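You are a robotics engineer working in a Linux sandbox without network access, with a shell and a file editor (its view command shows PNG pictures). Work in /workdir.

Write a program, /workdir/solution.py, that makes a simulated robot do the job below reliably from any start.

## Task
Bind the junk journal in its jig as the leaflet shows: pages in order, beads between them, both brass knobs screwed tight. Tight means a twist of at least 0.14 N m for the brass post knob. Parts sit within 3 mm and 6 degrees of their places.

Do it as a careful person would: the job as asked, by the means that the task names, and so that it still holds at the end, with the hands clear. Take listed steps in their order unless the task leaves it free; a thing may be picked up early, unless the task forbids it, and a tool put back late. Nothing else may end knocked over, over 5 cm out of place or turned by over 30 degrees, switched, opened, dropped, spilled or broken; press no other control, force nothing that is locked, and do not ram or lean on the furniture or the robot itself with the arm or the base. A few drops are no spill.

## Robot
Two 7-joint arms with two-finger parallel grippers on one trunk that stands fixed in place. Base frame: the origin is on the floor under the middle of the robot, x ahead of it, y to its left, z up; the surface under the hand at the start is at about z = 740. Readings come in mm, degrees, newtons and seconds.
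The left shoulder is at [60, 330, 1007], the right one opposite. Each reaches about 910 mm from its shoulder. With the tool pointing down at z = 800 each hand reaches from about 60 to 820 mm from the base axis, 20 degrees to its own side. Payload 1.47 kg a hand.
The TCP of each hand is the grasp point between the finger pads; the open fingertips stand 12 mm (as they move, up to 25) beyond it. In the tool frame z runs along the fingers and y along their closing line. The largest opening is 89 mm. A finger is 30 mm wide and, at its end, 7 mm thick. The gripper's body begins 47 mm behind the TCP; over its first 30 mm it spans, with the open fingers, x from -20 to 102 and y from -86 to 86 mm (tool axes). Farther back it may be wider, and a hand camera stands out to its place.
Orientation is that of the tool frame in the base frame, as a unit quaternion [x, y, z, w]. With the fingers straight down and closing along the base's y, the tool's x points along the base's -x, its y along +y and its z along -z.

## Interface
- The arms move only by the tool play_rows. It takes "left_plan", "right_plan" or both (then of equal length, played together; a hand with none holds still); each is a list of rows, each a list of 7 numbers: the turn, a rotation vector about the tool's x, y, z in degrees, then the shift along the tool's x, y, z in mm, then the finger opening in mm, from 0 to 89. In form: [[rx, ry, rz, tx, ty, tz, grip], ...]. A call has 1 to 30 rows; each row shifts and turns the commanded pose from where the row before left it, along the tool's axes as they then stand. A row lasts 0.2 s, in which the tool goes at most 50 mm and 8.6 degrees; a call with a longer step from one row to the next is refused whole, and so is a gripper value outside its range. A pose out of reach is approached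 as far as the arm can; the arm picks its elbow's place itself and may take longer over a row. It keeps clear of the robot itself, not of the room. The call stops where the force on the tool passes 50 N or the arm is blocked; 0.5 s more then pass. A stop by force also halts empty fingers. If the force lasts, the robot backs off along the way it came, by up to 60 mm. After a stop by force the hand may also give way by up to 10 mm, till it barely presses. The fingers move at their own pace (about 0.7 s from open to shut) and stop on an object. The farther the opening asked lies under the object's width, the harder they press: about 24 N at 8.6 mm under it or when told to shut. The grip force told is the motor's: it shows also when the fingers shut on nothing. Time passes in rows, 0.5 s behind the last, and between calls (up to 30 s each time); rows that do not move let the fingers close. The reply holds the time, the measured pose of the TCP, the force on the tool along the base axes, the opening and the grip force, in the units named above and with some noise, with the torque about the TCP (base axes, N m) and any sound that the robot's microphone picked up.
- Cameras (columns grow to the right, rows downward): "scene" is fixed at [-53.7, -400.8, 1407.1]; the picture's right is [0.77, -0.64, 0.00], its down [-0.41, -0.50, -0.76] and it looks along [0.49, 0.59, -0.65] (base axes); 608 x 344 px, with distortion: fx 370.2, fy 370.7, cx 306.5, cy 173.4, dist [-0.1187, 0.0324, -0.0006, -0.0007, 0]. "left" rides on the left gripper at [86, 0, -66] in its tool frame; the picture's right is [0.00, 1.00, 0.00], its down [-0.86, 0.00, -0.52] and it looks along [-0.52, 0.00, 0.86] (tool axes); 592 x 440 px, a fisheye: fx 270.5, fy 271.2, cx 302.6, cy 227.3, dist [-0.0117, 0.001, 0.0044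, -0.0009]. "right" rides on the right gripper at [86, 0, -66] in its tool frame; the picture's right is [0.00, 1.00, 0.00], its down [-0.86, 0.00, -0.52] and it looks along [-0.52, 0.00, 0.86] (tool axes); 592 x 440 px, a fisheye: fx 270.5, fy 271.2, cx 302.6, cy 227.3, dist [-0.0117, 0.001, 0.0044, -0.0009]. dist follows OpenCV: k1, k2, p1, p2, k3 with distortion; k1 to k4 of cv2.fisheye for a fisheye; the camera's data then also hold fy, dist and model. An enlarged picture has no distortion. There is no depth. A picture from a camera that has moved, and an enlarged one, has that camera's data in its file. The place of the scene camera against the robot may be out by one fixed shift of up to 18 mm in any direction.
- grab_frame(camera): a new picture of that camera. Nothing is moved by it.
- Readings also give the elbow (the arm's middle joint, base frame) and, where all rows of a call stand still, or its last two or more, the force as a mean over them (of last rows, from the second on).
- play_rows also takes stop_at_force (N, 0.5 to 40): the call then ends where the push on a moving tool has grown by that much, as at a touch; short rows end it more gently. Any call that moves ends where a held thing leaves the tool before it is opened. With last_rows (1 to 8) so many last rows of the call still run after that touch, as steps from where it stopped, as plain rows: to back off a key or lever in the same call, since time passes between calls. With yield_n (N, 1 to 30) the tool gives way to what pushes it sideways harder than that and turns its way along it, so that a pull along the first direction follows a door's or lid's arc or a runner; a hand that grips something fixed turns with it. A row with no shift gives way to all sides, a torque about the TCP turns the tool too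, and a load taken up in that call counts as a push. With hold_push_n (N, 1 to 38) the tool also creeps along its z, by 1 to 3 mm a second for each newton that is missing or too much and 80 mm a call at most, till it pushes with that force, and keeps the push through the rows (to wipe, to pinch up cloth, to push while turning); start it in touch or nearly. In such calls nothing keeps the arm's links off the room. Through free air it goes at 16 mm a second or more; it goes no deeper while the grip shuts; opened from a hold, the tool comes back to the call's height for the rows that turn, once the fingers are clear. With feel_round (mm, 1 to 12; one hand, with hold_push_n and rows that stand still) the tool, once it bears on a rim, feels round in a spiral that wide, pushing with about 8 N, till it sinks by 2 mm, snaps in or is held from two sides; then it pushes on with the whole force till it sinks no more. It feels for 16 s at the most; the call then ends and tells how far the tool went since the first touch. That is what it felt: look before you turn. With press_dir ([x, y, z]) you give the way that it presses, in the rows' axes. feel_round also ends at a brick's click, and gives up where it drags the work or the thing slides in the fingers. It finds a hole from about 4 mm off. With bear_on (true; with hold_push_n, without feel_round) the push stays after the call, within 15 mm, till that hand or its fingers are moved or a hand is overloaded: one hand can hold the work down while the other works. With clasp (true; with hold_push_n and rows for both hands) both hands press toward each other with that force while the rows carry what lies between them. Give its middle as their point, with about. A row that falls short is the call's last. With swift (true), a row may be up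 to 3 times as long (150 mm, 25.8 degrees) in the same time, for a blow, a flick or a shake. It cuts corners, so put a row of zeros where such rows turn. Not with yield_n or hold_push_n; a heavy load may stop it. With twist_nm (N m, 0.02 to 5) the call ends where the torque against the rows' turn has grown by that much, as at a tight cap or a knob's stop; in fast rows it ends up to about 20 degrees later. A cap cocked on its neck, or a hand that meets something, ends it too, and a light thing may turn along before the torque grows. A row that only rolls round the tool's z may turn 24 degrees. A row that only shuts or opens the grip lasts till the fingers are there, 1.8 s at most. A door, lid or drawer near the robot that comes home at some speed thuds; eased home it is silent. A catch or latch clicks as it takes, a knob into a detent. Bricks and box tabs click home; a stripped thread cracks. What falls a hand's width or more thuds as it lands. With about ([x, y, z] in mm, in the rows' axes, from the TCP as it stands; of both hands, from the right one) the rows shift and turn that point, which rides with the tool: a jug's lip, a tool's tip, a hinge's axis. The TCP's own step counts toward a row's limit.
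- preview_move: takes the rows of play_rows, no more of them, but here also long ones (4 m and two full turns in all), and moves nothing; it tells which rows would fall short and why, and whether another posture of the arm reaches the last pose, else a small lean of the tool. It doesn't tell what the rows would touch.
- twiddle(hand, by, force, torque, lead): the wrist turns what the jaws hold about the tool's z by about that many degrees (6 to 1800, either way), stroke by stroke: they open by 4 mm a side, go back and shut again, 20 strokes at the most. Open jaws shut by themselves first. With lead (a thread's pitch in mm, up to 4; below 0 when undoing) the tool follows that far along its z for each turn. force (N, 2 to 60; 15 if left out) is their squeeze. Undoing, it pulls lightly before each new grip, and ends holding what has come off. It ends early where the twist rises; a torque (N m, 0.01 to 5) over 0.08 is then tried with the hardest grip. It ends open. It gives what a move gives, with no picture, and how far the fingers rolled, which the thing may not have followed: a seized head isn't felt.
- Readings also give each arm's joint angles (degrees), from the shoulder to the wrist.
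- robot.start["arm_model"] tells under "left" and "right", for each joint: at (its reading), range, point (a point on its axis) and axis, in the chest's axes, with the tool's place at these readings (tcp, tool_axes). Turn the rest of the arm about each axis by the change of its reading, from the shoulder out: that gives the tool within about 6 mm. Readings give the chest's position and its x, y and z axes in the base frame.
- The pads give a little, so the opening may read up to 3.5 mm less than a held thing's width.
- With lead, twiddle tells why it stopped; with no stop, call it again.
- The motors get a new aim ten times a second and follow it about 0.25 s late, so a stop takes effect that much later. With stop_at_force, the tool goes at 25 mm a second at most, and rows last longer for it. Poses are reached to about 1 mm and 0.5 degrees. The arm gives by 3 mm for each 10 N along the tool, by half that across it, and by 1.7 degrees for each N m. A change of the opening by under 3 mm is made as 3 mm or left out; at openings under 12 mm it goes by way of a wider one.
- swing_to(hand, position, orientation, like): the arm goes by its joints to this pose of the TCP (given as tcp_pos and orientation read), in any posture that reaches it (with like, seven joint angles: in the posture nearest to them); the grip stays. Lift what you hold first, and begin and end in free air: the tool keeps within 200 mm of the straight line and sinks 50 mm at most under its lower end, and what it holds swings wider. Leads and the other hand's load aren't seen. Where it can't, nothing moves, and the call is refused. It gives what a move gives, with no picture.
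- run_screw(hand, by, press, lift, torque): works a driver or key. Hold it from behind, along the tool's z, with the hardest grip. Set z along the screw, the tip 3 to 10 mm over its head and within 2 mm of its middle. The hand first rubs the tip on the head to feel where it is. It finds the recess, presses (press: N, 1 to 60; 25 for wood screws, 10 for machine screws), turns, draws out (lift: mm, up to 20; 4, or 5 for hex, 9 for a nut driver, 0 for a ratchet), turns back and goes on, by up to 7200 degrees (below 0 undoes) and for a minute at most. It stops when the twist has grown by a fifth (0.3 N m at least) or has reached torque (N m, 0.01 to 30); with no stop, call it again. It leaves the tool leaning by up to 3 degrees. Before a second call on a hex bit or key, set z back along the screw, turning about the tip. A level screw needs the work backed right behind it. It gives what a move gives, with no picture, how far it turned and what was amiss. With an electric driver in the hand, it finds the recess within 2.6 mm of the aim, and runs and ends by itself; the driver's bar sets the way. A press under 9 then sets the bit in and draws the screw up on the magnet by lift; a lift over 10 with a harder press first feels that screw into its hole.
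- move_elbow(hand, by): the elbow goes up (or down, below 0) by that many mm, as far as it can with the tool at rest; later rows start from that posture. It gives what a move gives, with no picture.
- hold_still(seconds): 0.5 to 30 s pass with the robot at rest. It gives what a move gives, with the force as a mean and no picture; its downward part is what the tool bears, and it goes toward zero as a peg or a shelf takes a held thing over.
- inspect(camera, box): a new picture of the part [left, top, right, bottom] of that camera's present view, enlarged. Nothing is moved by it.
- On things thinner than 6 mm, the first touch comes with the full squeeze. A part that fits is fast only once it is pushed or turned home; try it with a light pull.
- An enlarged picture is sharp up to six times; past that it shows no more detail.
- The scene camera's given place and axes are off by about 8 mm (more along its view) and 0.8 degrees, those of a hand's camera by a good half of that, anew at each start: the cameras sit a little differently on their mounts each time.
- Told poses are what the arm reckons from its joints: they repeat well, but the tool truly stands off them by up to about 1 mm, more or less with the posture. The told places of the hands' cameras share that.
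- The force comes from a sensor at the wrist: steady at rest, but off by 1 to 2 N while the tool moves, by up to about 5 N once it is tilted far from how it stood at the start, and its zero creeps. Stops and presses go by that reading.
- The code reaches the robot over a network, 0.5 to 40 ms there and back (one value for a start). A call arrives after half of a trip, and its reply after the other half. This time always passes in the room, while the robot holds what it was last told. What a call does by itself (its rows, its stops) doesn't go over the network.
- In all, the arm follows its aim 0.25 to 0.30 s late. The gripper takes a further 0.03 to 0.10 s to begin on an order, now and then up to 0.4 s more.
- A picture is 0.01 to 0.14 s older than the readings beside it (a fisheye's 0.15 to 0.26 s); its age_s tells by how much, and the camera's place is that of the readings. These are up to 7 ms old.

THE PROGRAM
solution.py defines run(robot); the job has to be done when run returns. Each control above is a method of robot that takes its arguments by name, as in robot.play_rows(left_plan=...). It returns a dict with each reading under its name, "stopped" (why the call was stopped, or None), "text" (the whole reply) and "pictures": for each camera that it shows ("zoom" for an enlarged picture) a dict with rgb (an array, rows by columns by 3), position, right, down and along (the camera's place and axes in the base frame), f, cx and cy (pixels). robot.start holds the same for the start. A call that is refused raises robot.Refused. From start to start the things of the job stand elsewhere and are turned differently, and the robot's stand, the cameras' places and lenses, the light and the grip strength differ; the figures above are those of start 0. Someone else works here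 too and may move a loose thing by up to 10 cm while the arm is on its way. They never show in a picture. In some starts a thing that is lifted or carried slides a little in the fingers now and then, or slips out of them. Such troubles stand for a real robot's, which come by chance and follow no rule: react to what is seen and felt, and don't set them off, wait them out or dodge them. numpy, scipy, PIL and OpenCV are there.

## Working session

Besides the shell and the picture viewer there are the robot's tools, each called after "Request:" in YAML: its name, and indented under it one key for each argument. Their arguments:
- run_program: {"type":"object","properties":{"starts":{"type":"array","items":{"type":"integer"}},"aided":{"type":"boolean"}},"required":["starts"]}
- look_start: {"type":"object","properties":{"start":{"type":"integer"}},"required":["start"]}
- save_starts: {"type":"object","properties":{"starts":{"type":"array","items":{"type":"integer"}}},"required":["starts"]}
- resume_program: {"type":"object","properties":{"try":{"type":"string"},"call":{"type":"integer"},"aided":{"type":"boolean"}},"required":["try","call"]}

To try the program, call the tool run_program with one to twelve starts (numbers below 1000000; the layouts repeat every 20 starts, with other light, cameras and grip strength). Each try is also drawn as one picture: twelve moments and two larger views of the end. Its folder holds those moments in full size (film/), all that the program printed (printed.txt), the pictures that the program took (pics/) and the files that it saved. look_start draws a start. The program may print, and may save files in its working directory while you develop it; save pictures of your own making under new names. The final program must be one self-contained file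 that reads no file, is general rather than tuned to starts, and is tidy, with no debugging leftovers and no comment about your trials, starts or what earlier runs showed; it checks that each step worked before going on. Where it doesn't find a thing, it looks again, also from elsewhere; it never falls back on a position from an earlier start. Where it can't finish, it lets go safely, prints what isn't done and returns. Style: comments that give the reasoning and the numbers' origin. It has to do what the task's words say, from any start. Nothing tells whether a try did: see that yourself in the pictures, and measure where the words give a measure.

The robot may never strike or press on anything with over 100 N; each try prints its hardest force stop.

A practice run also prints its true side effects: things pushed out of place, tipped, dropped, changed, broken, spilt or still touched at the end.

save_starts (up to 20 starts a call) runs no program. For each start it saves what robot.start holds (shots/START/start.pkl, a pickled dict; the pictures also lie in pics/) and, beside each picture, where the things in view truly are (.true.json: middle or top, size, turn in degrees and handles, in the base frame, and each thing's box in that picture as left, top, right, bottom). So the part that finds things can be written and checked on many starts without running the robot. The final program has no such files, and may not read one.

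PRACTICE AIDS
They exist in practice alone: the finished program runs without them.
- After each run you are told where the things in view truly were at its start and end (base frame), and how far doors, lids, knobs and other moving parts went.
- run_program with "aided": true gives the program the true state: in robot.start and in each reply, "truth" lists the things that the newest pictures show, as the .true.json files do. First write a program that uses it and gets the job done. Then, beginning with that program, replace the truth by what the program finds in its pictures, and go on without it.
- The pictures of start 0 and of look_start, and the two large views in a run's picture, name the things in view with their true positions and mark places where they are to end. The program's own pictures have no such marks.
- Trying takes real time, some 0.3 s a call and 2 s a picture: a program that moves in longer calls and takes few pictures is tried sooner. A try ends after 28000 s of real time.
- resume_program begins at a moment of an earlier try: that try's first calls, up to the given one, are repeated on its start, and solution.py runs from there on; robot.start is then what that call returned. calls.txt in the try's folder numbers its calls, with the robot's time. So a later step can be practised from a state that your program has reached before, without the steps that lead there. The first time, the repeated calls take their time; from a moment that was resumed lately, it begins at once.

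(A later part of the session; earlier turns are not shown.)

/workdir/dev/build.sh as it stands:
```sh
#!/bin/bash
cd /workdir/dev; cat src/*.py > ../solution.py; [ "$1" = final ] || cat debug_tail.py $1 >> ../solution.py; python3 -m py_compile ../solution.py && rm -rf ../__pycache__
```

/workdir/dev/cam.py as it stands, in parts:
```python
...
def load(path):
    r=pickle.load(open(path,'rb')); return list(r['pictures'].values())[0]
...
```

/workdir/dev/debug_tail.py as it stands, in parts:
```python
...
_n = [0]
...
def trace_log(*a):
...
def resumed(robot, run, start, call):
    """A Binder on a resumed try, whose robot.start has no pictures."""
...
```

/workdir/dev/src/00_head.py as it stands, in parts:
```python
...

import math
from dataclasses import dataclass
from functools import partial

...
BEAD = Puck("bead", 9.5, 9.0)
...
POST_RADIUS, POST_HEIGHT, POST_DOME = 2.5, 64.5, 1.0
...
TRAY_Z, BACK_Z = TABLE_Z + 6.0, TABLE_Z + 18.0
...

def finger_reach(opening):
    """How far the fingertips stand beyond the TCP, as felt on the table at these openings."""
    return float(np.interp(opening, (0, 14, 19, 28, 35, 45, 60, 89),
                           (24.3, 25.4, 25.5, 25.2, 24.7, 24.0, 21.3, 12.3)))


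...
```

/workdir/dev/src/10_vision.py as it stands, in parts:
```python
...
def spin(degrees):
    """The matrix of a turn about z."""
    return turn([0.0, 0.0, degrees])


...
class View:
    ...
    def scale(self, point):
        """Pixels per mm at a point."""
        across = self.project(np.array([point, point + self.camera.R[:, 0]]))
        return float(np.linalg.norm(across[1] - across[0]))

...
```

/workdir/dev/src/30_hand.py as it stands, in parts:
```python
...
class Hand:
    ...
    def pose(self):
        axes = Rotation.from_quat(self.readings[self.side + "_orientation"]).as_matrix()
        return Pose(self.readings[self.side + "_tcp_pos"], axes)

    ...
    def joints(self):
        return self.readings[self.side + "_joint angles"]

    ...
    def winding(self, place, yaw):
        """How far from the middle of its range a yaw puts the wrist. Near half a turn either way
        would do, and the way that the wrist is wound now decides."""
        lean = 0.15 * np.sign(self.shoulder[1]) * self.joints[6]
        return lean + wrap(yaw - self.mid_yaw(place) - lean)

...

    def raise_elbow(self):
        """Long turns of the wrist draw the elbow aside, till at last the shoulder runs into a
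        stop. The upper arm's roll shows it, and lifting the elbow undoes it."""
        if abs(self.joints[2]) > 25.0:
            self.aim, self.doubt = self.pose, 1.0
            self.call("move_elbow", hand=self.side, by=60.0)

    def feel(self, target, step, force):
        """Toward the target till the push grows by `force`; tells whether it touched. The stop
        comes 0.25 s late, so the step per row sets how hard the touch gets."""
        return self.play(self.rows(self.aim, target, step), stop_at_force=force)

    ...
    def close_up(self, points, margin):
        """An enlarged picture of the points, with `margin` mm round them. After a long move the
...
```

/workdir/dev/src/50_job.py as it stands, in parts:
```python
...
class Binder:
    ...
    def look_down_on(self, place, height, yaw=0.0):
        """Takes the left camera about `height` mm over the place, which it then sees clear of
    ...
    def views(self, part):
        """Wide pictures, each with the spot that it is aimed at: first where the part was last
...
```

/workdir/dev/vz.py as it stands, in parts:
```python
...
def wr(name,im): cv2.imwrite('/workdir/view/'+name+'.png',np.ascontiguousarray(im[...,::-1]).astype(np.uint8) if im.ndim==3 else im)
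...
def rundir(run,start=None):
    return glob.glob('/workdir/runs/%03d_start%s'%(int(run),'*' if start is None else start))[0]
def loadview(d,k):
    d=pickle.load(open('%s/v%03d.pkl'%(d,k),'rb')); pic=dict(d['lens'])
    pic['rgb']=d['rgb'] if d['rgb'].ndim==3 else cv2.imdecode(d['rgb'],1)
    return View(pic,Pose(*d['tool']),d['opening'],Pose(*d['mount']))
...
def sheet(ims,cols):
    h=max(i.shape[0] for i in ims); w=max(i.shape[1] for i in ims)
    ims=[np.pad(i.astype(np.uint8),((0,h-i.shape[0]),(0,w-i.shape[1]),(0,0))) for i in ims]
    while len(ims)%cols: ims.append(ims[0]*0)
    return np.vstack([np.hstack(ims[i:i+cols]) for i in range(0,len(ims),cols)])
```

```bash
cd /workdir/dev; python3 - <<'E'
p='src/30_hand.py'; s=open(p).read()
a=s.index('    def raise_elbow'); b=s.index('    def feel')
s=s[:a]+'''    def ease_arm(self):
        """Long turns of the wrist draw the elbow aside, till at last the shoulder runs into a
        stop. The upper arm's roll shows it, and lifting the elbow undoes it. Once that arm has
        rolled half round, only a swing by the joints does, which needs free air."""
        if abs(self.joints[2]) <= 25.0:
            return
        self.aim, self.doubt = self.pose, 1.0
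        if abs(self.joints[2]) > 90.0 and self.pose.p[2] > SWING_Z:
            x, y, _ = self.pose.p - self.shoulder
            heading = -np.sign(self.shoulder[1]) * math.degrees(math.atan2(y, x))
            with suppress(Miss):
                self.call("swing_to", hand=self.side, position=self.pose.p.tolist(),
                          orientation=self.readings[self.side + "_orientation"],
                          like=[heading, 0.0, 0.0, self.joints[3], 0.0, 50.0, self.joints[6]])
                self.aim = self.pose
        else:
            self.call("move_elbow", hand=self.side, by=60.0)

'''+s[b:]
open(p,'w').write(s)
p='src/00_head.py'; s=open(p).read()
s=s.replace("import math\n","import math\nfrom contextlib import suppress\n")
s=s.replace("\n\n\ndef finger_reach","\nSWING_Z = BACK_Z + POST_HEIGHT + 85.0       # the TCP may sink 50 mm in a swing by the joints\n\n\ndef finger_reach")
open(p,'w').write(s)
E
sed -i 's/raise_elbow/ease_arm/g' src/50_job.py
cat > x_a.py <<'E'

def run(robot):
    import json
    start = 2 if robot.start['left_tcp_pos'][0] > 322 and robot.start['left_tcp_pos'][0] < 330 else 19 if robot.start['left_tcp_pos'][0] < 322 else 10
    call = int(sorted(_glob.glob('/workdir/runs/048_start%d/s[0-9]*.pkl' % start))[-1][-7:-4])
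    b = resumed(robot, 48, start, call); h = b.left; h.order = 30.0
    def things():
        T = robot.grab_frame(camera='left')['truth']; return T if isinstance(T, list) else T['things']
    print(start, h.joints); h.ease_arm(); print(h.joints)
    seen = {}
    for view, spot in b.views(BEAD):
        if spot[1] > b.border + 500: continue
        for t in things():
            if t['name'] == 'spacer bead': seen[tuple(t['centre'])] = t
    trace_log('SCATTERED', b)
    recs = []
    for c, t in seen.items():
        print(c, t['yaw'], t['tilt'], t['foot_top_z'])
        if t['tilt'] == 0 and c[2] == 750: continue
        for yaw in (0.0, 90.0):
            try:
                b.look_down_on(np.array(c) + spin(yaw) @ [0, 100.0, 0], 180.0, yaw)
                h.close_up([c], 30.0); recs.append((_n[0], c, t['tilt']))
            except Miss as m: print(m)
    json.dump(dict(beads=list(seen.values()), recs=recs), open('scatter.json', 'w'))
E
./build.sh x_a.py; for s in 2 10 19; do tail -1 ../runs/048_start$s/calls.txt; done
```

```text
228 345.2 s play_rows
181 253.3 s play_rows
210 325.0 s play_rows
```

Request:
resume_program:
  try: "048_start2"
  call: 228
  aided: true

```text
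start 2: the program ran to its end; ended at 451 s after 72 calls; force stops 0; side effects: none; picture: runs/049_start2/film.png
truly, at the start (base frame, mm): spacer bead middle [270.0, 60.0, 750.0], turned -90.0 degrees; spacer bead middle [270.0, 8.0, 750.0], turned -90.0 degrees; cream journal page middle [418.0, 418.0, 751.0], turned -100.0 degrees; spacer bead middle [270.0, -44.0, 750.0], turned -90.0 degrees; spacer bead middle [253.0, -94.0, 750.0], turned 123.0 degrees; pink journal page middle [317.0, 587.0, 751.0], turned -100.0 degrees; spacer bead middle [270.0, -148.0, 750.0], turned -90.0 degrees; spacer bead middle [322.0, 60.0, 750.0], turned -90.0 degrees; blue journal page middle [443.0, 566.0, 751.0], turned -100.0 degrees; spacer bead middle [322.0, 8.0, 750.0], turned -90.0 degrees; spacer bead middle [322.0, -44.0, 750.0], turned -90.0 degrees; brown journal page middle [292.0, 439.0, 751.0], turned -100.0 degrees; spacer bead middle [322.0, -96.0, 750.0], turned -90.0 degrees; spacer bead middle [322.0, -148.0, 750.0], turned -90.0 degrees; front cover middle [435.0, 5.0, 753.0], turned -90.0 degrees; brass post knob middle [405.0, -120.0, 752.0], turned 90.0 degrees
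truly, at the end (base frame, mm): spacer bead middle [315.0, 107.0, 749.0], turned 95.0 degrees; spacer bead middle [408.0, 84.0, 752.0], turned 160.0 degrees; cream journal page middle [418.0, 418.0, 751.0], turned -100.0 degrees; spacer bead middle [270.0, -45.0, 750.0], turned -89.0 degrees; spacer bead middle [419.0, 10.0, 753.0], turned 103.0 degrees; pink journal page middle [317.0, 587.0, 751.0], turned -100.0 degrees; spacer bead middle [270.0, -148.0, 750.0], turned -90.0 degrees; spacer bead middle [361.0, 110.0, 744.0], turned 108.0 degrees; blue journal page middle [442.0, 566.0, 751.0], turned -99.0 degrees; spacer bead middle [387.0, 144.0, 762.0], turned -167.0 degrees; spacer bead middle [449.0, 110.0, 749.0], turned -168.0 degrees; brown journal page middle [292.0, 439.0, 751.0], turned -100.0 degrees; spacer bead middle [322.0, -96.0, 750.0], turned -90.0 degrees; spacer bead middle [322.0, -148.0, 750.0], turned -90.0 degrees; front cover middle [435.0, 5.0, 753.0], turned -90.0 degrees; brass post knob middle [405.0, -120.0, 752.0], turned 90.0 degrees
2 [-113.8, -65.1, 150.2, 24.3, -153.2, -92.6, 54.6]
[4.0, 77.6, 104.3, 95.4, -76.2, 102.2, -77.1]
(315.0, 107.0, 749.0) 95.0 90 [736.0, 761.0]
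(408.0, 84.0, 752.0) 160.0 170 [745.0, 759.0]
(270.0, -45.0, 750.0) -89.0 0 [746.0, 755.0]
(419.0, 10.0, 753.0) 103.0 0 [749.0, 758.0]
(270.0, -148.0, 750.0) -90.0 0 [746.0, 755.0]
(361.0, 110.0, 744.0) 108.0 180 [740.0, 749.0]
(387.0, 144.0, 762.0) -167.0 0 [758.0, 767.0]
(449.0, 110.0, 749.0) -168.0 90 [736.0, 761.0]
(322.0, -96.0, 750.0) -90.0 0 [746.0, 755.0]
(322.0, -148.0, 750.0) -90.0 0 [746.0, 755.0]
```

Request:
resume_program:
  try: "048_start19"
  call: 210
  aided: true

```text
start 19: the program ran to its end; ended at 455 s after 87 calls; force stops 0; side effects: none; picture: runs/050_start19/film.png
truly, at the start (base frame, mm): spacer bead middle [252.0, 64.0, 750.0], turned -144.0 degrees; spacer bead middle [270.0, 8.0, 750.0], turned -90.0 degrees; cream journal page middle [418.0, 444.0, 751.0], turned -89.0 degrees; spacer bead middle [270.0, -44.0, 750.0], turned -90.0 degrees; spacer bead middle [270.0, -96.0, 750.0], turned -90.0 degrees; pink journal page middle [288.0, 592.0, 751.0], turned -89.0 degrees; spacer bead middle [261.0, -157.0, 750.0], turned -53.0 degrees; spacer bead middle [322.0, 60.0, 750.0], turned -90.0 degrees; blue journal page middle [416.0, 594.0, 751.0], turned -89.0 degrees; spacer bead middle [322.0, 8.0, 750.0], turned -90.0 degrees; spacer bead middle [322.0, -44.0, 750.0], turned -90.0 degrees; brown journal page middle [290.0, 442.0, 751.0], turned -89.0 degrees; spacer bead middle [306.0, -102.0, 750.0], turned 33.0 degrees; spacer bead middle [322.0, -148.0, 750.0], turned -90.0 degrees; front cover middle [435.0, 5.0, 753.0], turned -90.0 degrees; brass post knob middle [405.0, -120.0, 752.0], turned 90.0 degrees
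truly, at the end (base frame, mm): spacer bead middle [486.0, 120.0, 749.0], turned 60.0 degrees; spacer bead middle [388.0, 118.0, 744.0], turned -94.0 degrees; cream journal page middle [418.0, 444.0, 751.0], turned -89.0 degrees; spacer bead middle [431.0, 222.0, 762.0], turned -64.0 degrees; spacer bead middle [449.0, 9.0, 753.0], turned -90.0 degrees; pink journal page middle [288.0, 592.0, 751.0], turned -89.0 degrees; spacer bead middle [261.0, -157.0, 750.0], turned -53.0 degrees; spacer bead middle [283.0, 43.0, 750.0], turned 164.0 degrees; blue journal page middle [416.0, 594.0, 751.0], turned -89.0 degrees; spacer bead middle [387.0, 144.0, 762.0], turned -56.0 degrees; spacer bead middle [332.0, -79.0, 750.0], turned -15.0 degrees; brown journal page middle [290.0, 442.0, 751.0], turned -89.0 degrees; spacer bead middle [449.0, 95.0, 753.0], turned -16.0 degrees; spacer bead middle [322.0, -148.0, 750.0], turned -90.0 degrees; front cover middle [435.0, 5.0, 753.0], turned -90.0 degrees; brass post knob middle [405.0, -120.0, 752.0], turned 90.0 degrees
19 [-111.8, -66.1, 141.7, 24.0, -145.4, -93.3, 53.3]
[4.4, 76.3, 103.2, 95.8, -75.6, 100.4, -77.1]
(486.0, 120.0, 749.0) 60.0 90 [736.0, 761.0]
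(388.0, 118.0, 744.0) -94.0 0 [740.0, 749.0]
(431.0, 222.0, 762.0) -64.0 0 [758.0, 767.0]
(449.0, 9.0, 753.0) -90.0 0 [749.0, 758.0]
(261.0, -157.0, 750.0) -53.0 0 [746.0, 755.0]
(283.0, 43.0, 750.0) 164.0 180 [746.0, 755.0]
(387.0, 144.0, 762.0) -56.0 0 [758.0, 767.0]
(332.0, -79.0, 750.0) -15.0 180 [746.0, 755.0]
(449.0, 95.0, 753.0) -16.0 180 [749.0, 758.0]
(322.0, -148.0, 750.0) -90.0 0 [746.0, 755.0]
```

```bash
cd /workdir/dev; python3 - <<'E'
p='src/30_hand.py'; s=open(p).read()
a=s.index('        if abs(self.joints[2]) > 90.0'); b=s.index('        else:\n            self.call("move_elbow"')
s=s[:a]+'''        if abs(self.joints[2]) > 90.0 and self.aim.p[2] > SWING_Z:
            x, y, _ = self.aim.p - self.shoulder
            plain = [-math.degrees(math.atan2(y, x)), self.winding(self.aim.p, self.aim.yaw)]
            heading, roll = (np.sign(self.shoulder[1]) * np.array(plain)).tolist()
            with suppress(Miss):
                self.call("swing_to", hand=self.side, position=self.aim.p.tolist(),
                          orientation=self.readings[self.side + "_orientation"],
                          like=[heading, 0.0, 0.0, 110.0, 0.0, 50.0, roll])
                self.aim = self.pose
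'''+s[b:]
open(p,'w').write(s)
E
cat > t.py <<'E'
from vz import *
import json
ims=[]
for r in ((48,14),(49,2),(50,19)):
    d=rundir(*r); J=json.load(open(d+'/scatter.json'))
    for k,c,t in J['recs']:
        if t==0 and c[2]==750: continue
        v=loadview(d,k); im=cv2.resize(v.rgb,(176,176),interpolation=cv2.INTER_AREA).astype(np.uint8).copy()
        cv2.putText(im,'%d/%d %d'%(r[0],k,t),(2,12),0,.45,(255,0,0)); ims.append(im)
print(v.rgb.shape, v.scale(np.array(c)))
wr('a',sheet(ims,8))
E
python3 t.py
```

```text
(592, 592, 3) 6.1099812827023925
```

View /workdir/view/a.png

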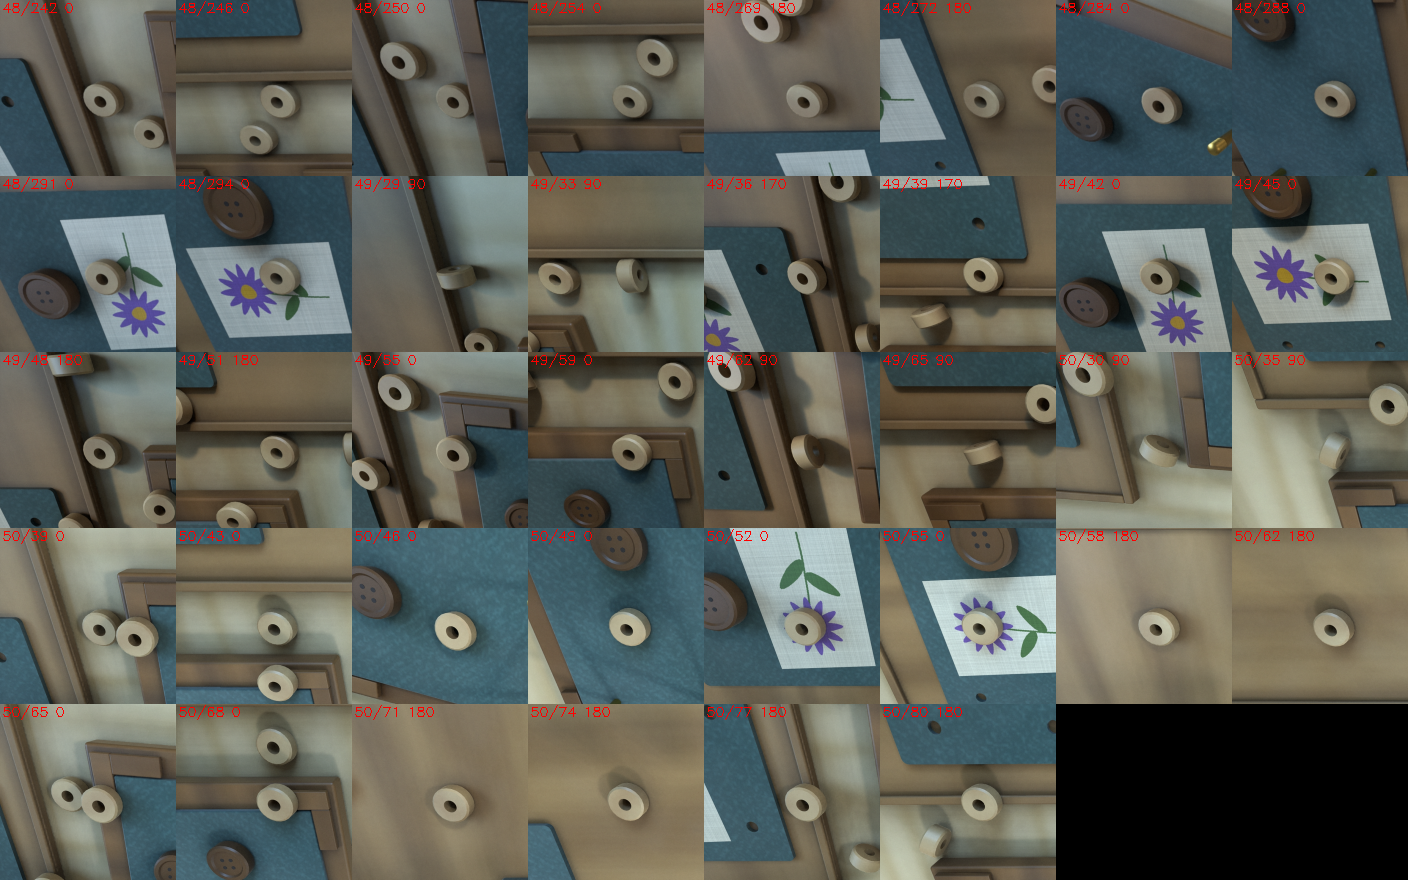

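```bash
cd /workdir/dev; ls; wc -l src/*.py; cat build.sh; cat src/00_head.py
```

```text
base.py
build.sh
bundle.py
cam.py
debug_tail.py
geo.py
geo2.py
mk.sh
mount0.pkl
plot.py
rep.sh
sheet.py
src
t.py
t_find.py
vz.py
x_a.py
x_id.py
  113 src/00_head.py
  347 src/10_vision.py
  121 src/20_find.py
  247 src/30_hand.py
  106 src/40_measure.py
  568 src/50_job.py
 1502 total
#!/bin/bash
cd /workdir/dev; cat src/*.py > ../solution.py; [ "$1" = final ] || cat debug_tail.py $1 >> ../solution.py; python3 -m py_compile ../solution.py && rm -rf ../__pycache__
"""Binds the junk journal in its jig, as the leaflet shows."""

import math
from contextlib import suppress
from dataclasses import dataclass
from functools import partial

import cv2
import numpy as np
from scipy.optimize import least_squares
from scipy.spatial.transform import Rotation

# --------------------------------------------------------------------------------------
# The kit. Lengths are in mm, measured on calibrated close-ups and by touch.
#
# A leaf (page or cover) has its origin on its top face, midway between its two holes. Its x
# runs along the spine, its y from the button toward the spine. The jig has the frame of the
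# back cover in it. A bead or knob has its origin in the middle of its top.
# --------------------------------------------------------------------------------------


@dataclass(frozen=True)
class Leaf:
    name: str
    corners: tuple          # (low x, low y), (high x, high y)
    height: float           # of the board itself
    radius: float           # of its button, by which it is carried
    button_height: float
    scrap_turn: float       # degrees by which its white scrap is glued on askew
    colour: tuple           # this and the next two: RGB in daylight, for finding it
    button_colour: tuple
    motif: tuple            # blots on the scrap: (x, y, half length, half width, colour)


@dataclass(frozen=True)
class Puck:
    name: str
    radius: float
    height: float


PAGE_CORNERS = ((-49.5, -119.0), (49.5, 15.0))
COVER_CORNERS = ((-52.5, -122.0), (52.5, 18.0))
TRAY_BROWN, SCRAP_WHITE, TEAL = (132, 104, 76), (200, 203, 200), (62, 98, 112)
FOLIAGE = (-11, -43, 7, 14, (125, 150, 120))

CREAM = Leaf("cream page", PAGE_CORNERS, 2.0, 12.0, 9.0, -2.0, (196, 198, 180), (150, 152, 140),
             ((-10, -42, 14, 17, (120, 145, 118)), (12, -47, 19, 9, (115, 140, 112))))
PINK = Leaf("pink page", PAGE_CORNERS, 2.0, 12.0, 9.0, -1.0, (190, 142, 154), (125, 92, 104),
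            ((15, -47, 14, 14, (185, 115, 105)), FOLIAGE))
BLUE = Leaf("blue page", PAGE_CORNERS, 2.0, 12.0, 9.0, 0.0, (108, 145, 190), (72, 98, 130),
            ((9, -45, 9, 22, (70, 105, 160)), (-5, -45, 9, 15, (70, 105, 160))))
BROWN = Leaf("brown page", PAGE_CORNERS, 2.0, 12.0, 9.0, 1.0, (130, 104, 76), (88, 69, 57),
             ((19, -46, 12, 10, (152, 58, 84)), FOLIAGE))
FRONT = Leaf("front cover", COVER_CORNERS, 3.0, 14.0, 11.0, 2.0, TEAL, (92, 70, 58),
             ((15, -46, 14, 14, (135, 115, 175)), FOLIAGE))
BACK = Leaf("back cover", COVER_CORNERS, 3.0, 12.0, 9.0, 0.0, TEAL, (92, 70, 58), ())
BEAD = Puck("bead", 9.5, 9.0)
KNOB = Puck("knob", 11.0, 13.0)

# The leaflet's steps 3, 5, 7, 9 and 11. Two beads go on before each; the knobs are step 12.
LEAVES = (CREAM, PINK, BLUE, BROWN, FRONT)

POST_X = (-30.0, 30.0)
POST_RADIUS, POST_HEIGHT, POST_DOME = 2.5, 64.5, 1.0
HOLE_RADIUS = 3.2
BUTTON_Y = -92.0
DOT_OFFSET, DOT_RADIUS, DOT_DEPTH = 2.5, 1.0, 1.2
SCRAP_Y, SCRAP_HALF = -45.0, np.array([40.0, 28.0])
BEAD_BORE, BEAD_WALL, BEAD_BEVEL = 3.235, 9.45, 1.02     # mean radii: the bead is faceted
KNOB_WALL, KNOB_BEVEL = 10.97, 1.02
KNOB_PITCH = 0.8
KNOB_SINK = 3.6             # a knob slides this far onto its post before the thread begins
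JIG_BLOCK = 28.0            # length of the corner blocks along the back cover's rim
JIG_MARGIN = 14.0           # the jig's base stands out this far round the back cover
BACK_BEVEL = 0.8
TABLE_Z = 740.0             # given with the robot; what matters is felt again by touch
TRAY_Z, BACK_Z = TABLE_Z + 6.0, TABLE_Z + 18.0

# --------------------------------------------------------------------------------------
# The robot
# --------------------------------------------------------------------------------------

FINGERS_DOWN = np.diag([-1.0, 1.0, -1.0])
FINGER_WIDTH = 30.0
# A finger's thickness against the distance back from its tip, with 2 mm to spare.
FINGER_PROFILE = ((0.0, 10.0, 12.0, 30.0, 45.0), (9.0, 9.0, 14.0, 18.0, 45.0))
FISHEYE_CIRCLE = 290.0      # radius of the lit part of a hand camera's picture, in pixels
FAINT_EDGE = 2.0            # grey levels a pixel: about twice what the grain alone gives
# Pointing down, a hand gets about 715 mm from its shoulder's axis; keep off full stretch.
REACH = 695.0
TIP_GAP = 0.8               # fingertips stay this far over the surface that a part lies on
FINGER_PLAY = 8.0           # the fingers open this much wider than a part: neighbours lie close
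SQUEEZE = 9.0               # an order this far under a part's width gives the full grip
CARRY_GAP = 22.0            # a load passes this far over the trays, whose parts are 14 high
POST_GAP = 12.0             # whatever travels over the jig stays this far over the posts
SWING_Z = BACK_Z + POST_HEIGHT + 85.0       # the TCP may sink 50 mm in a swing by the joints


def finger_reach(opening):
    """How far the fingertips stand beyond the TCP, as felt on the table at these openings."""
    return float(np.interp(opening, (0, 14, 19, 28, 35, 45, 60, 89),
                           (24.3, 25.4, 25.5, 25.2, 24.7, 24.0, 21.3, 12.3)))


class Miss(Exception):
    """One attempt at a step went wrong; the step can be tried again."""


class GiveUp(Exception):
    """The job cannot be finished."""
```

```bash
cd /workdir/dev; cat src/10_vision.py
```

```text
# --------------------------------------------------------------------------------------
# Geometry
# --------------------------------------------------------------------------------------

def spin(degrees):
    """The matrix of a turn about z."""
    return turn([0.0, 0.0, degrees])


def turn(vector):
    """The matrix of a rotation vector in degrees."""
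    return Rotation.from_rotvec(np.radians(vector)).as_matrix()


def wrap(degrees):
    return (degrees + 180.0) % 360.0 - 180.0


def unit(v):
    return v / (np.linalg.norm(v, axis=-1, keepdims=True) + 1e-12)


class Pose:
    """A place `p` and axes `R` (columns). Called with local points, it gives outer ones."""

    def __init__(self, p, R=None):
        self.p = np.array(p, float)
        self.R = np.eye(3) if R is None else np.array(R, float)

    def __call__(self, points):
        return np.asarray(points, float) @ self.R.T + self.p

    def __matmul__(self, other):
        return Pose(self(other.p), self.R @ other.R)

    def inverse(self):
        return Pose(-self.R.T @ self.p, self.R.T)

    def moved(self, step):
        """Shifted by step[:3] and turned about its own origin by step[3:] (outer axes)."""
        return Pose(self.p + step[:3], turn(step[3:6]) @ self.R)

    def step_to(self, other):
        return np.r_[other.p - self.p,
                     Rotation.from_matrix(other.R @ self.R.T).as_rotvec(degrees=True)]

    @property
    def yaw(self):
        return math.degrees(math.atan2(-self.R[0, 1], self.R[1, 1]))

    @property
    def tilt(self):
        return math.degrees(math.acos(min(1.0, abs(self.R[2, 2]))))


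# --------------------------------------------------------------------------------------
# Pictures
# --------------------------------------------------------------------------------------

class View:
    """A hand camera's picture (fisheye or enlarged) with the hand's state at that moment."""

    def __init__(self, picture, tool, opening, mount):
        self.rgb = picture["rgb"].astype(np.float32)
        self.lens = {k: v for k, v in picture.items() if k != "rgb"}
        self.tool, self.opening = tool, opening
        self.camera = tool @ mount
        self.smooth = cv2.GaussianBlur(self.rgb, (0, 0), 0.9)

    def project(self, points):
        lens = self.lens
        x, y, z = np.moveaxis(self.camera.inverse()(points), -1, 0)
        if lens.get("model") == "fisheye":
            r = np.hypot(x, y) + 1e-9
            a = np.arctan2(r, z)
            scale = a * np.polyval([*lens["dist"][::-1], 1.0], a * a) / r
        else:
            scale = 1.0 / np.maximum(z, 1e-3)
        return np.stack([lens["cx"] + lens["f"] * x * scale,
                         lens["cy"] + lens.get("fy", lens["f"]) * y * scale], -1)

    def scale(self, point):
        """Pixels per mm at a point."""
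        across = self.project(np.array([point, point + self.camera.R[:, 0]]))
        return float(np.linalg.norm(across[1] - across[0]))

    def shows(self, points, margin=3.0):
        """Which points lie in the picture and are not behind the hand's own fingers or body."""
        uv = self.project(points)
        rows, cols = self.rgb.shape[:2]
        seen = (uv > margin).all(-1) & (uv < [cols - 1 - margin, rows - 1 - margin]).all(-1)
        if self.lens.get("model") == "fisheye":
            centre = [self.lens["cx"], self.lens["cy"]]
            seen &= np.linalg.norm(uv - centre, axis=-1) < FISHEYE_CIRCLE - margin
        to_tool = self.tool.inverse()
        eye = to_tool(self.camera.p)
        sight = to_tool(points) - eye
        half, tip = self.opening / 2, finger_reach(self.opening)
        for x in (16.0, 5.0, -5.0, -16.0):
            part = (x - eye[0]) / np.minimum(sight[..., 0], -1e-6)
            y = np.abs(eye[1] + part * sight[..., 1])
            back = tip - (eye[2] + part * sight[..., 2])
            thick = np.interp(back, *FINGER_PROFILE)
            finger = (back > -1.0) & (y > half - 1.0) & (y < half + thick)
            seen &= ~((part < 1.0) & (finger | (back > 45.0) & (y < 75.0)))
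        return seen

    @staticmethod
    def sample(image, uv):
        uv = uv.astype(np.float32)
        return cv2.remap(image, uv[..., 0], uv[..., 1], cv2.INTER_LINEAR,
                         borderMode=cv2.BORDER_REPLICATE)

    def colour(self, points):
        """The median colour at those of the points that show, or None."""
        points = points[self.shows(points)]
        if len(points) < 3:
            return None
        return np.median(self.sample(self.smooth, self.project(points)[None])[0], axis=0)


# --------------------------------------------------------------------------------------
# Edge models. An outline is a function of the eye's place in the thing's own frame. It
# returns groups of edge points, each with the edge's direction there.
# --------------------------------------------------------------------------------------

def ring(centre, radius, count):
    a = (np.arange(count) + 0.5) * 2 * np.pi / count
    out = np.stack([np.cos(a), np.sin(a), 0 * a], 1)
    return np.array(centre, float) + radius * out, np.cross([0, 0, 1.0], out)


def stretch(a, b, count):
    a, b = np.array(a, float), np.array(b, float)
    return np.linspace(a, b, count), np.tile(unit(b - a), (count, 1))


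def brink(edge, eye, hollow=False):
    """The part of a face's counterclockwise rim whose wall the eye cannot see. Only there is
    the rim a single clean edge; elsewhere the wall's foot runs close beside it."""
    points, along = edge
    outward = np.cross(along, [0, 0, 1.0]) * (-1 if hollow else 1)
    hidden = (outward * unit(eye - points)).sum(1) < 0.03
    return points[hidden], along[hidden]


def join(edges):
    return tuple(np.concatenate(part) for part in zip(*edges))


def sides(low, high, z, inset, count):
    """The four sides of a rectangle, counterclockwise, without their ends."""
    (x0, y0), (x1, y1) = low, high
    return [stretch([x0 + inset, y0, z], [x1 - inset, y0, z], count),
            stretch([x1, y0 + inset, z], [x1, y1 - inset, z], count),
            stretch([x1 - inset, y1, z], [x0 + inset, y1, z], count),
            stretch([x0, y1 - inset, z], [x0, y0 + inset, z], count)]


def flanks(foot, radius, low, high, eye, count):
    """The two lines along which the eye's sight grazes an upright cylinder."""
    toward = (eye - foot)[:2]
    aside = math.acos(min(1.0, radius / np.linalg.norm(toward)))
    edges = []
    for a in math.atan2(toward[1], toward[0]) + np.array([-aside, aside]):
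        at = foot + radius * np.array([math.cos(a), math.sin(a), 0.0])
        edges.append(stretch(at + [0, 0, low], at + [0, 0, high], count))
    return join(edges)


def post_outline(eye, bare, top=(0.0, 0.0, 0.0)):
    """A post, from its top: the flanks over `bare` mm, and the flat dome, which is a ball
    once heights are stretched."""
    top = np.array(top, float)
    centre, stretched = top - [0, 0, POST_DOME], np.array([1.0, 1.0, POST_RADIUS / POST_DOME])
    sight = unit((eye - centre) * stretched)
    side = unit(np.cross(sight, [0, 0, 1.0]))
    up = np.cross(side, sight)
    a = np.linspace(0.05, np.pi - 0.05, 24)[:, None]
    dome = (centre + POST_RADIUS * (np.cos(a) * side + np.sin(a) * up) / stretched,
            unit((np.cos(a) * up - np.sin(a) * side) / stretched))
    return [flanks(top, POST_RADIUS, -bare, -POST_DOME, eye, 16), dome]


def posts_outline(eye, bare):
    """Both posts, in the jig's frame."""
    return [group for x in POST_X for group in post_outline(eye, bare, (x, 0.0, POST_HEIGHT))]


def button_dots(leaf):
    return [ring([x, BUTTON_Y + y, leaf.button_height - DOT_DEPTH], DOT_RADIUS, 8)
            for x in (-DOT_OFFSET, DOT_OFFSET) for y in (-DOT_OFFSET, DOT_OFFSET)]


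def jig_outline(eye):
    """The empty jig: the back cover's rim between the corner blocks, its button, the posts."""
    rim = sides(*BACK.corners, -BACK_BEVEL, JIG_BLOCK, 24)
    return [join([brink(side, eye) for side in rim]), join(button_dots(BACK)),
            *posts_outline(eye, POST_HEIGHT - 20.0)]


def leaf_outline(leaf, eye):
    """A page or cover: its rim, its white scrap, its two holes and its button's dots."""
    rim = [brink(side, eye) for side in sides(*leaf.corners, 0.0, 8.0, 22)]
    scrap = Pose([0.0, SCRAP_Y, 0.0], spin(leaf.scrap_turn))
    points, along = join(sides(-SCRAP_HALF, SCRAP_HALF, 0.0, 2.0, 18))
    holes = [brink(ring([x, 0, 0], HOLE_RADIUS, 32), eye, hollow=True) for x in POST_X]
    return [join(rim), (scrap(points), along @ scrap.R.T), join(holes), join(button_dots(leaf))]


def facing(edge, eye, least):
    """The part of a counterclockwise ring that turns toward the eye by more than `least`."""
    points, along = edge
    near = (np.cross(along, [0, 0, 1.0])[:, :2] * unit((eye - points)[:, :2])).sum(1) > least
    return points[near], along[near]


def bead_outline(eye):
    """A bead, from the middle of its top: the bore's rim, the two rims of the upper bevel and
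    the wall's foot. On the far side the bevel's rims run together, so they are left out."""
    return [ring([0, 0, 0], BEAD_BORE, 40),
            facing(ring([0, 0, -BEAD_BEVEL], BEAD_WALL, 64), eye, -0.5),
            facing(ring([0, 0, 0], BEAD_WALL - BEAD_BEVEL, 40), eye, -0.5),
            facing(ring([0, 0, BEAD_BEVEL - BEAD.height], BEAD_WALL, 48), eye, 0.2)]


def knob_outline(eye):
    """A knob, from the middle of its top: the two rims of its bevel."""
    return [ring([0, 0, 0], KNOB_WALL - KNOB_BEVEL, 64),
            facing(ring([0, 0, -KNOB_BEVEL], KNOB_WALL, 64), eye, -0.3)]


# --------------------------------------------------------------------------------------
# Fitting edge models to pictures
# --------------------------------------------------------------------------------------

def visible_edges(view, outline, pose):
    """The outline's points that show: (local points, pixels, pixel normals, group numbers)."""
    groups = outline(pose.inverse()(view.camera.p))
    points, along = join(groups)
    group = np.concatenate([np.full(len(g[0]), i) for i, g in enumerate(groups)])
    keep = view.shows(pose(points))
    points, along, group = points[keep], along[keep], group[keep]
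    uv = view.project(pose(points))
    tangent = unit(view.project(pose(points + 0.1 * along)) - uv)
    return points, uv, tangent[:, ::-1] * [1, -1], group


def nearest_steps(view, uv, normal, reach):
    """Across each expected edge, the strongest colour step within `reach` pixels, nearer
    ones preferred: (its offset in pixels, its steepness in grey levels a pixel)."""
    s = np.arange(-math.ceil(2 * reach) - 2, math.ceil(2 * reach) + 3) * 0.5
    line = uv[:, None] + s[:, None] * normal[:, None]
    tangent = (normal[:, ::-1] * [1, -1])[:, None]
    profile = sum(view.sample(view.smooth, line + k * tangent) for k in (-1, 0, 1)) / 3
    steep = np.linalg.norm(profile[:, 2:] - profile[:, :-2], axis=2)
    left, mid, right = steep[:, :-2], steep[:, 1:-1], steep[:, 2:]
    s = s[2:-2]
    merit = np.where((mid >= left) & (mid > right), mid, 0.0) * np.exp(-(s / reach) ** 2)
    at = np.arange(len(uv)), merit.argmax(1)
    bend = np.minimum(left[at] - 2 * mid[at] + right[at], -1e-6)
    offset = s[at[1]] + 0.5 * np.clip(0.5 * (left[at] - right[at]) / bend, -1, 1)
    return offset, np.where(merit[at] > 0, mid[at], 0.0)


def trace(view, outline, pose, reach_mm):
    """Finds the outline's edges near where the pose puts them. Returns a function that gives
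    their weighted misfit in mm for another pose."""
    points, uv, normal, _ = visible_edges(view, outline, pose)
    if not len(points):
        return lambda other: np.zeros(0)
    scale = view.scale(pose(points.mean(0)))
    offset, steep = nearest_steps(view, uv, normal, max(1.5, reach_mm * scale))
    found = uv + offset[:, None] * normal
    weight = steep ** 2 / (steep ** 2 + FAINT_EDGE ** 2) / scale
    return lambda other: weight * ((view.project(other(points)) - found) * normal).sum(1)


def support(view, outline, pose):
    """For each group of the outline, the share of its points in view that lie on an edge."""
    points, uv, normal, group = visible_edges(view, outline, pose)
    count = len(outline(pose.inverse()(view.camera.p)))
    if not len(points):
        return np.zeros(count)
    near = max(1.0, 0.25 * view.scale(pose(points.mean(0))))
    offset, steep = nearest_steps(view, uv, normal, 2.5 * near)
    good = (np.abs(offset) < near) & (steep > FAINT_EDGE)
    return np.bincount(group, good, count) / np.maximum(np.bincount(group, None, count), 6)


def solve(misfit, spread, reach_mm):
    """The step of least robust misfit. `spread` is how far each unknown may be expected to
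    stray (0 holds it); misfit(step) returns the edges' misfit and the unknowns' strayings."""
    spread = np.array(spread, float)
    free = spread > 0
    soft = max(0.12, 0.25 * reach_mm)

    def residuals(x):
        step = np.zeros(len(spread))
        step[free] = x
        edges, stray = misfit(step)
        robust = np.sign(edges) * np.sqrt(np.log1p((edges / soft) ** 2))
        return np.concatenate([robust, stray[free] / spread[free]])

    step = np.zeros(len(spread))
    step[free] = least_squares(residuals, step[free], max_nfev=15).x
    return step


def fit(views, outline, start, spread, reaches=(1.5, 0.8, 0.4)):
    """Draws a pose onto the edges in the views, with an ever shorter reach (mm)."""
    total = np.zeros(6)
    for reach in reaches:
        traces = [trace(view, outline, start.moved(total), reach) for view in views]

        def misfit(step):
            pose = start.moved(total + step)
            return np.concatenate([t(pose) for t in traces]), total + step

        total = total + solve(misfit, spread, reach)
    return start.moved(total)


def search(view, outline, poses, span, pitch):
    """Of the given poses, each also shifted level on a grid of +-span mm, the one whose outline
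    lies best on edges of the right direction. This gives `fit` a start that it can trust."""
    grid = np.arange(-span, span + 1e-6, pitch)
    shifts = np.stack(np.meshgrid(grid, grid, [0.0]), -1).reshape(-1, 3)
    blur = max(1.0, 0.5 * pitch * view.scale(poses[0].p))
    image = cv2.GaussianBlur(view.rgb, (0, 0), blur)
    slopes = [cv2.Sobel(image, cv2.CV_32F, *d, scale=blur / 8) for d in ((1, 0), (0, 1))]
    best, best_merit = poses[0], -np.inf
    for pose in poses:
        points, _, normal, _ = visible_edges(view, outline, pose)
        if len(points) < 12:
            continue
        uv = view.project(pose(points) + shifts[:, None])
        du, dv = (view.sample(slope, uv) for slope in slopes)
        nu, nv = normal.astype(np.float32).T[..., None]
        across = np.linalg.norm(du * nu + dv * nv, axis=2)
        lengthwise = np.linalg.norm(du * nv - dv * nu, axis=2)
        merit = ((across - lengthwise) / (across + lengthwise + 3 * FAINT_EDGE)).mean(1)
        if merit.max() > best_merit:
            best_merit, best = merit.max(), Pose(pose.p + shifts[merit.argmax()], pose.R)
    return best
```

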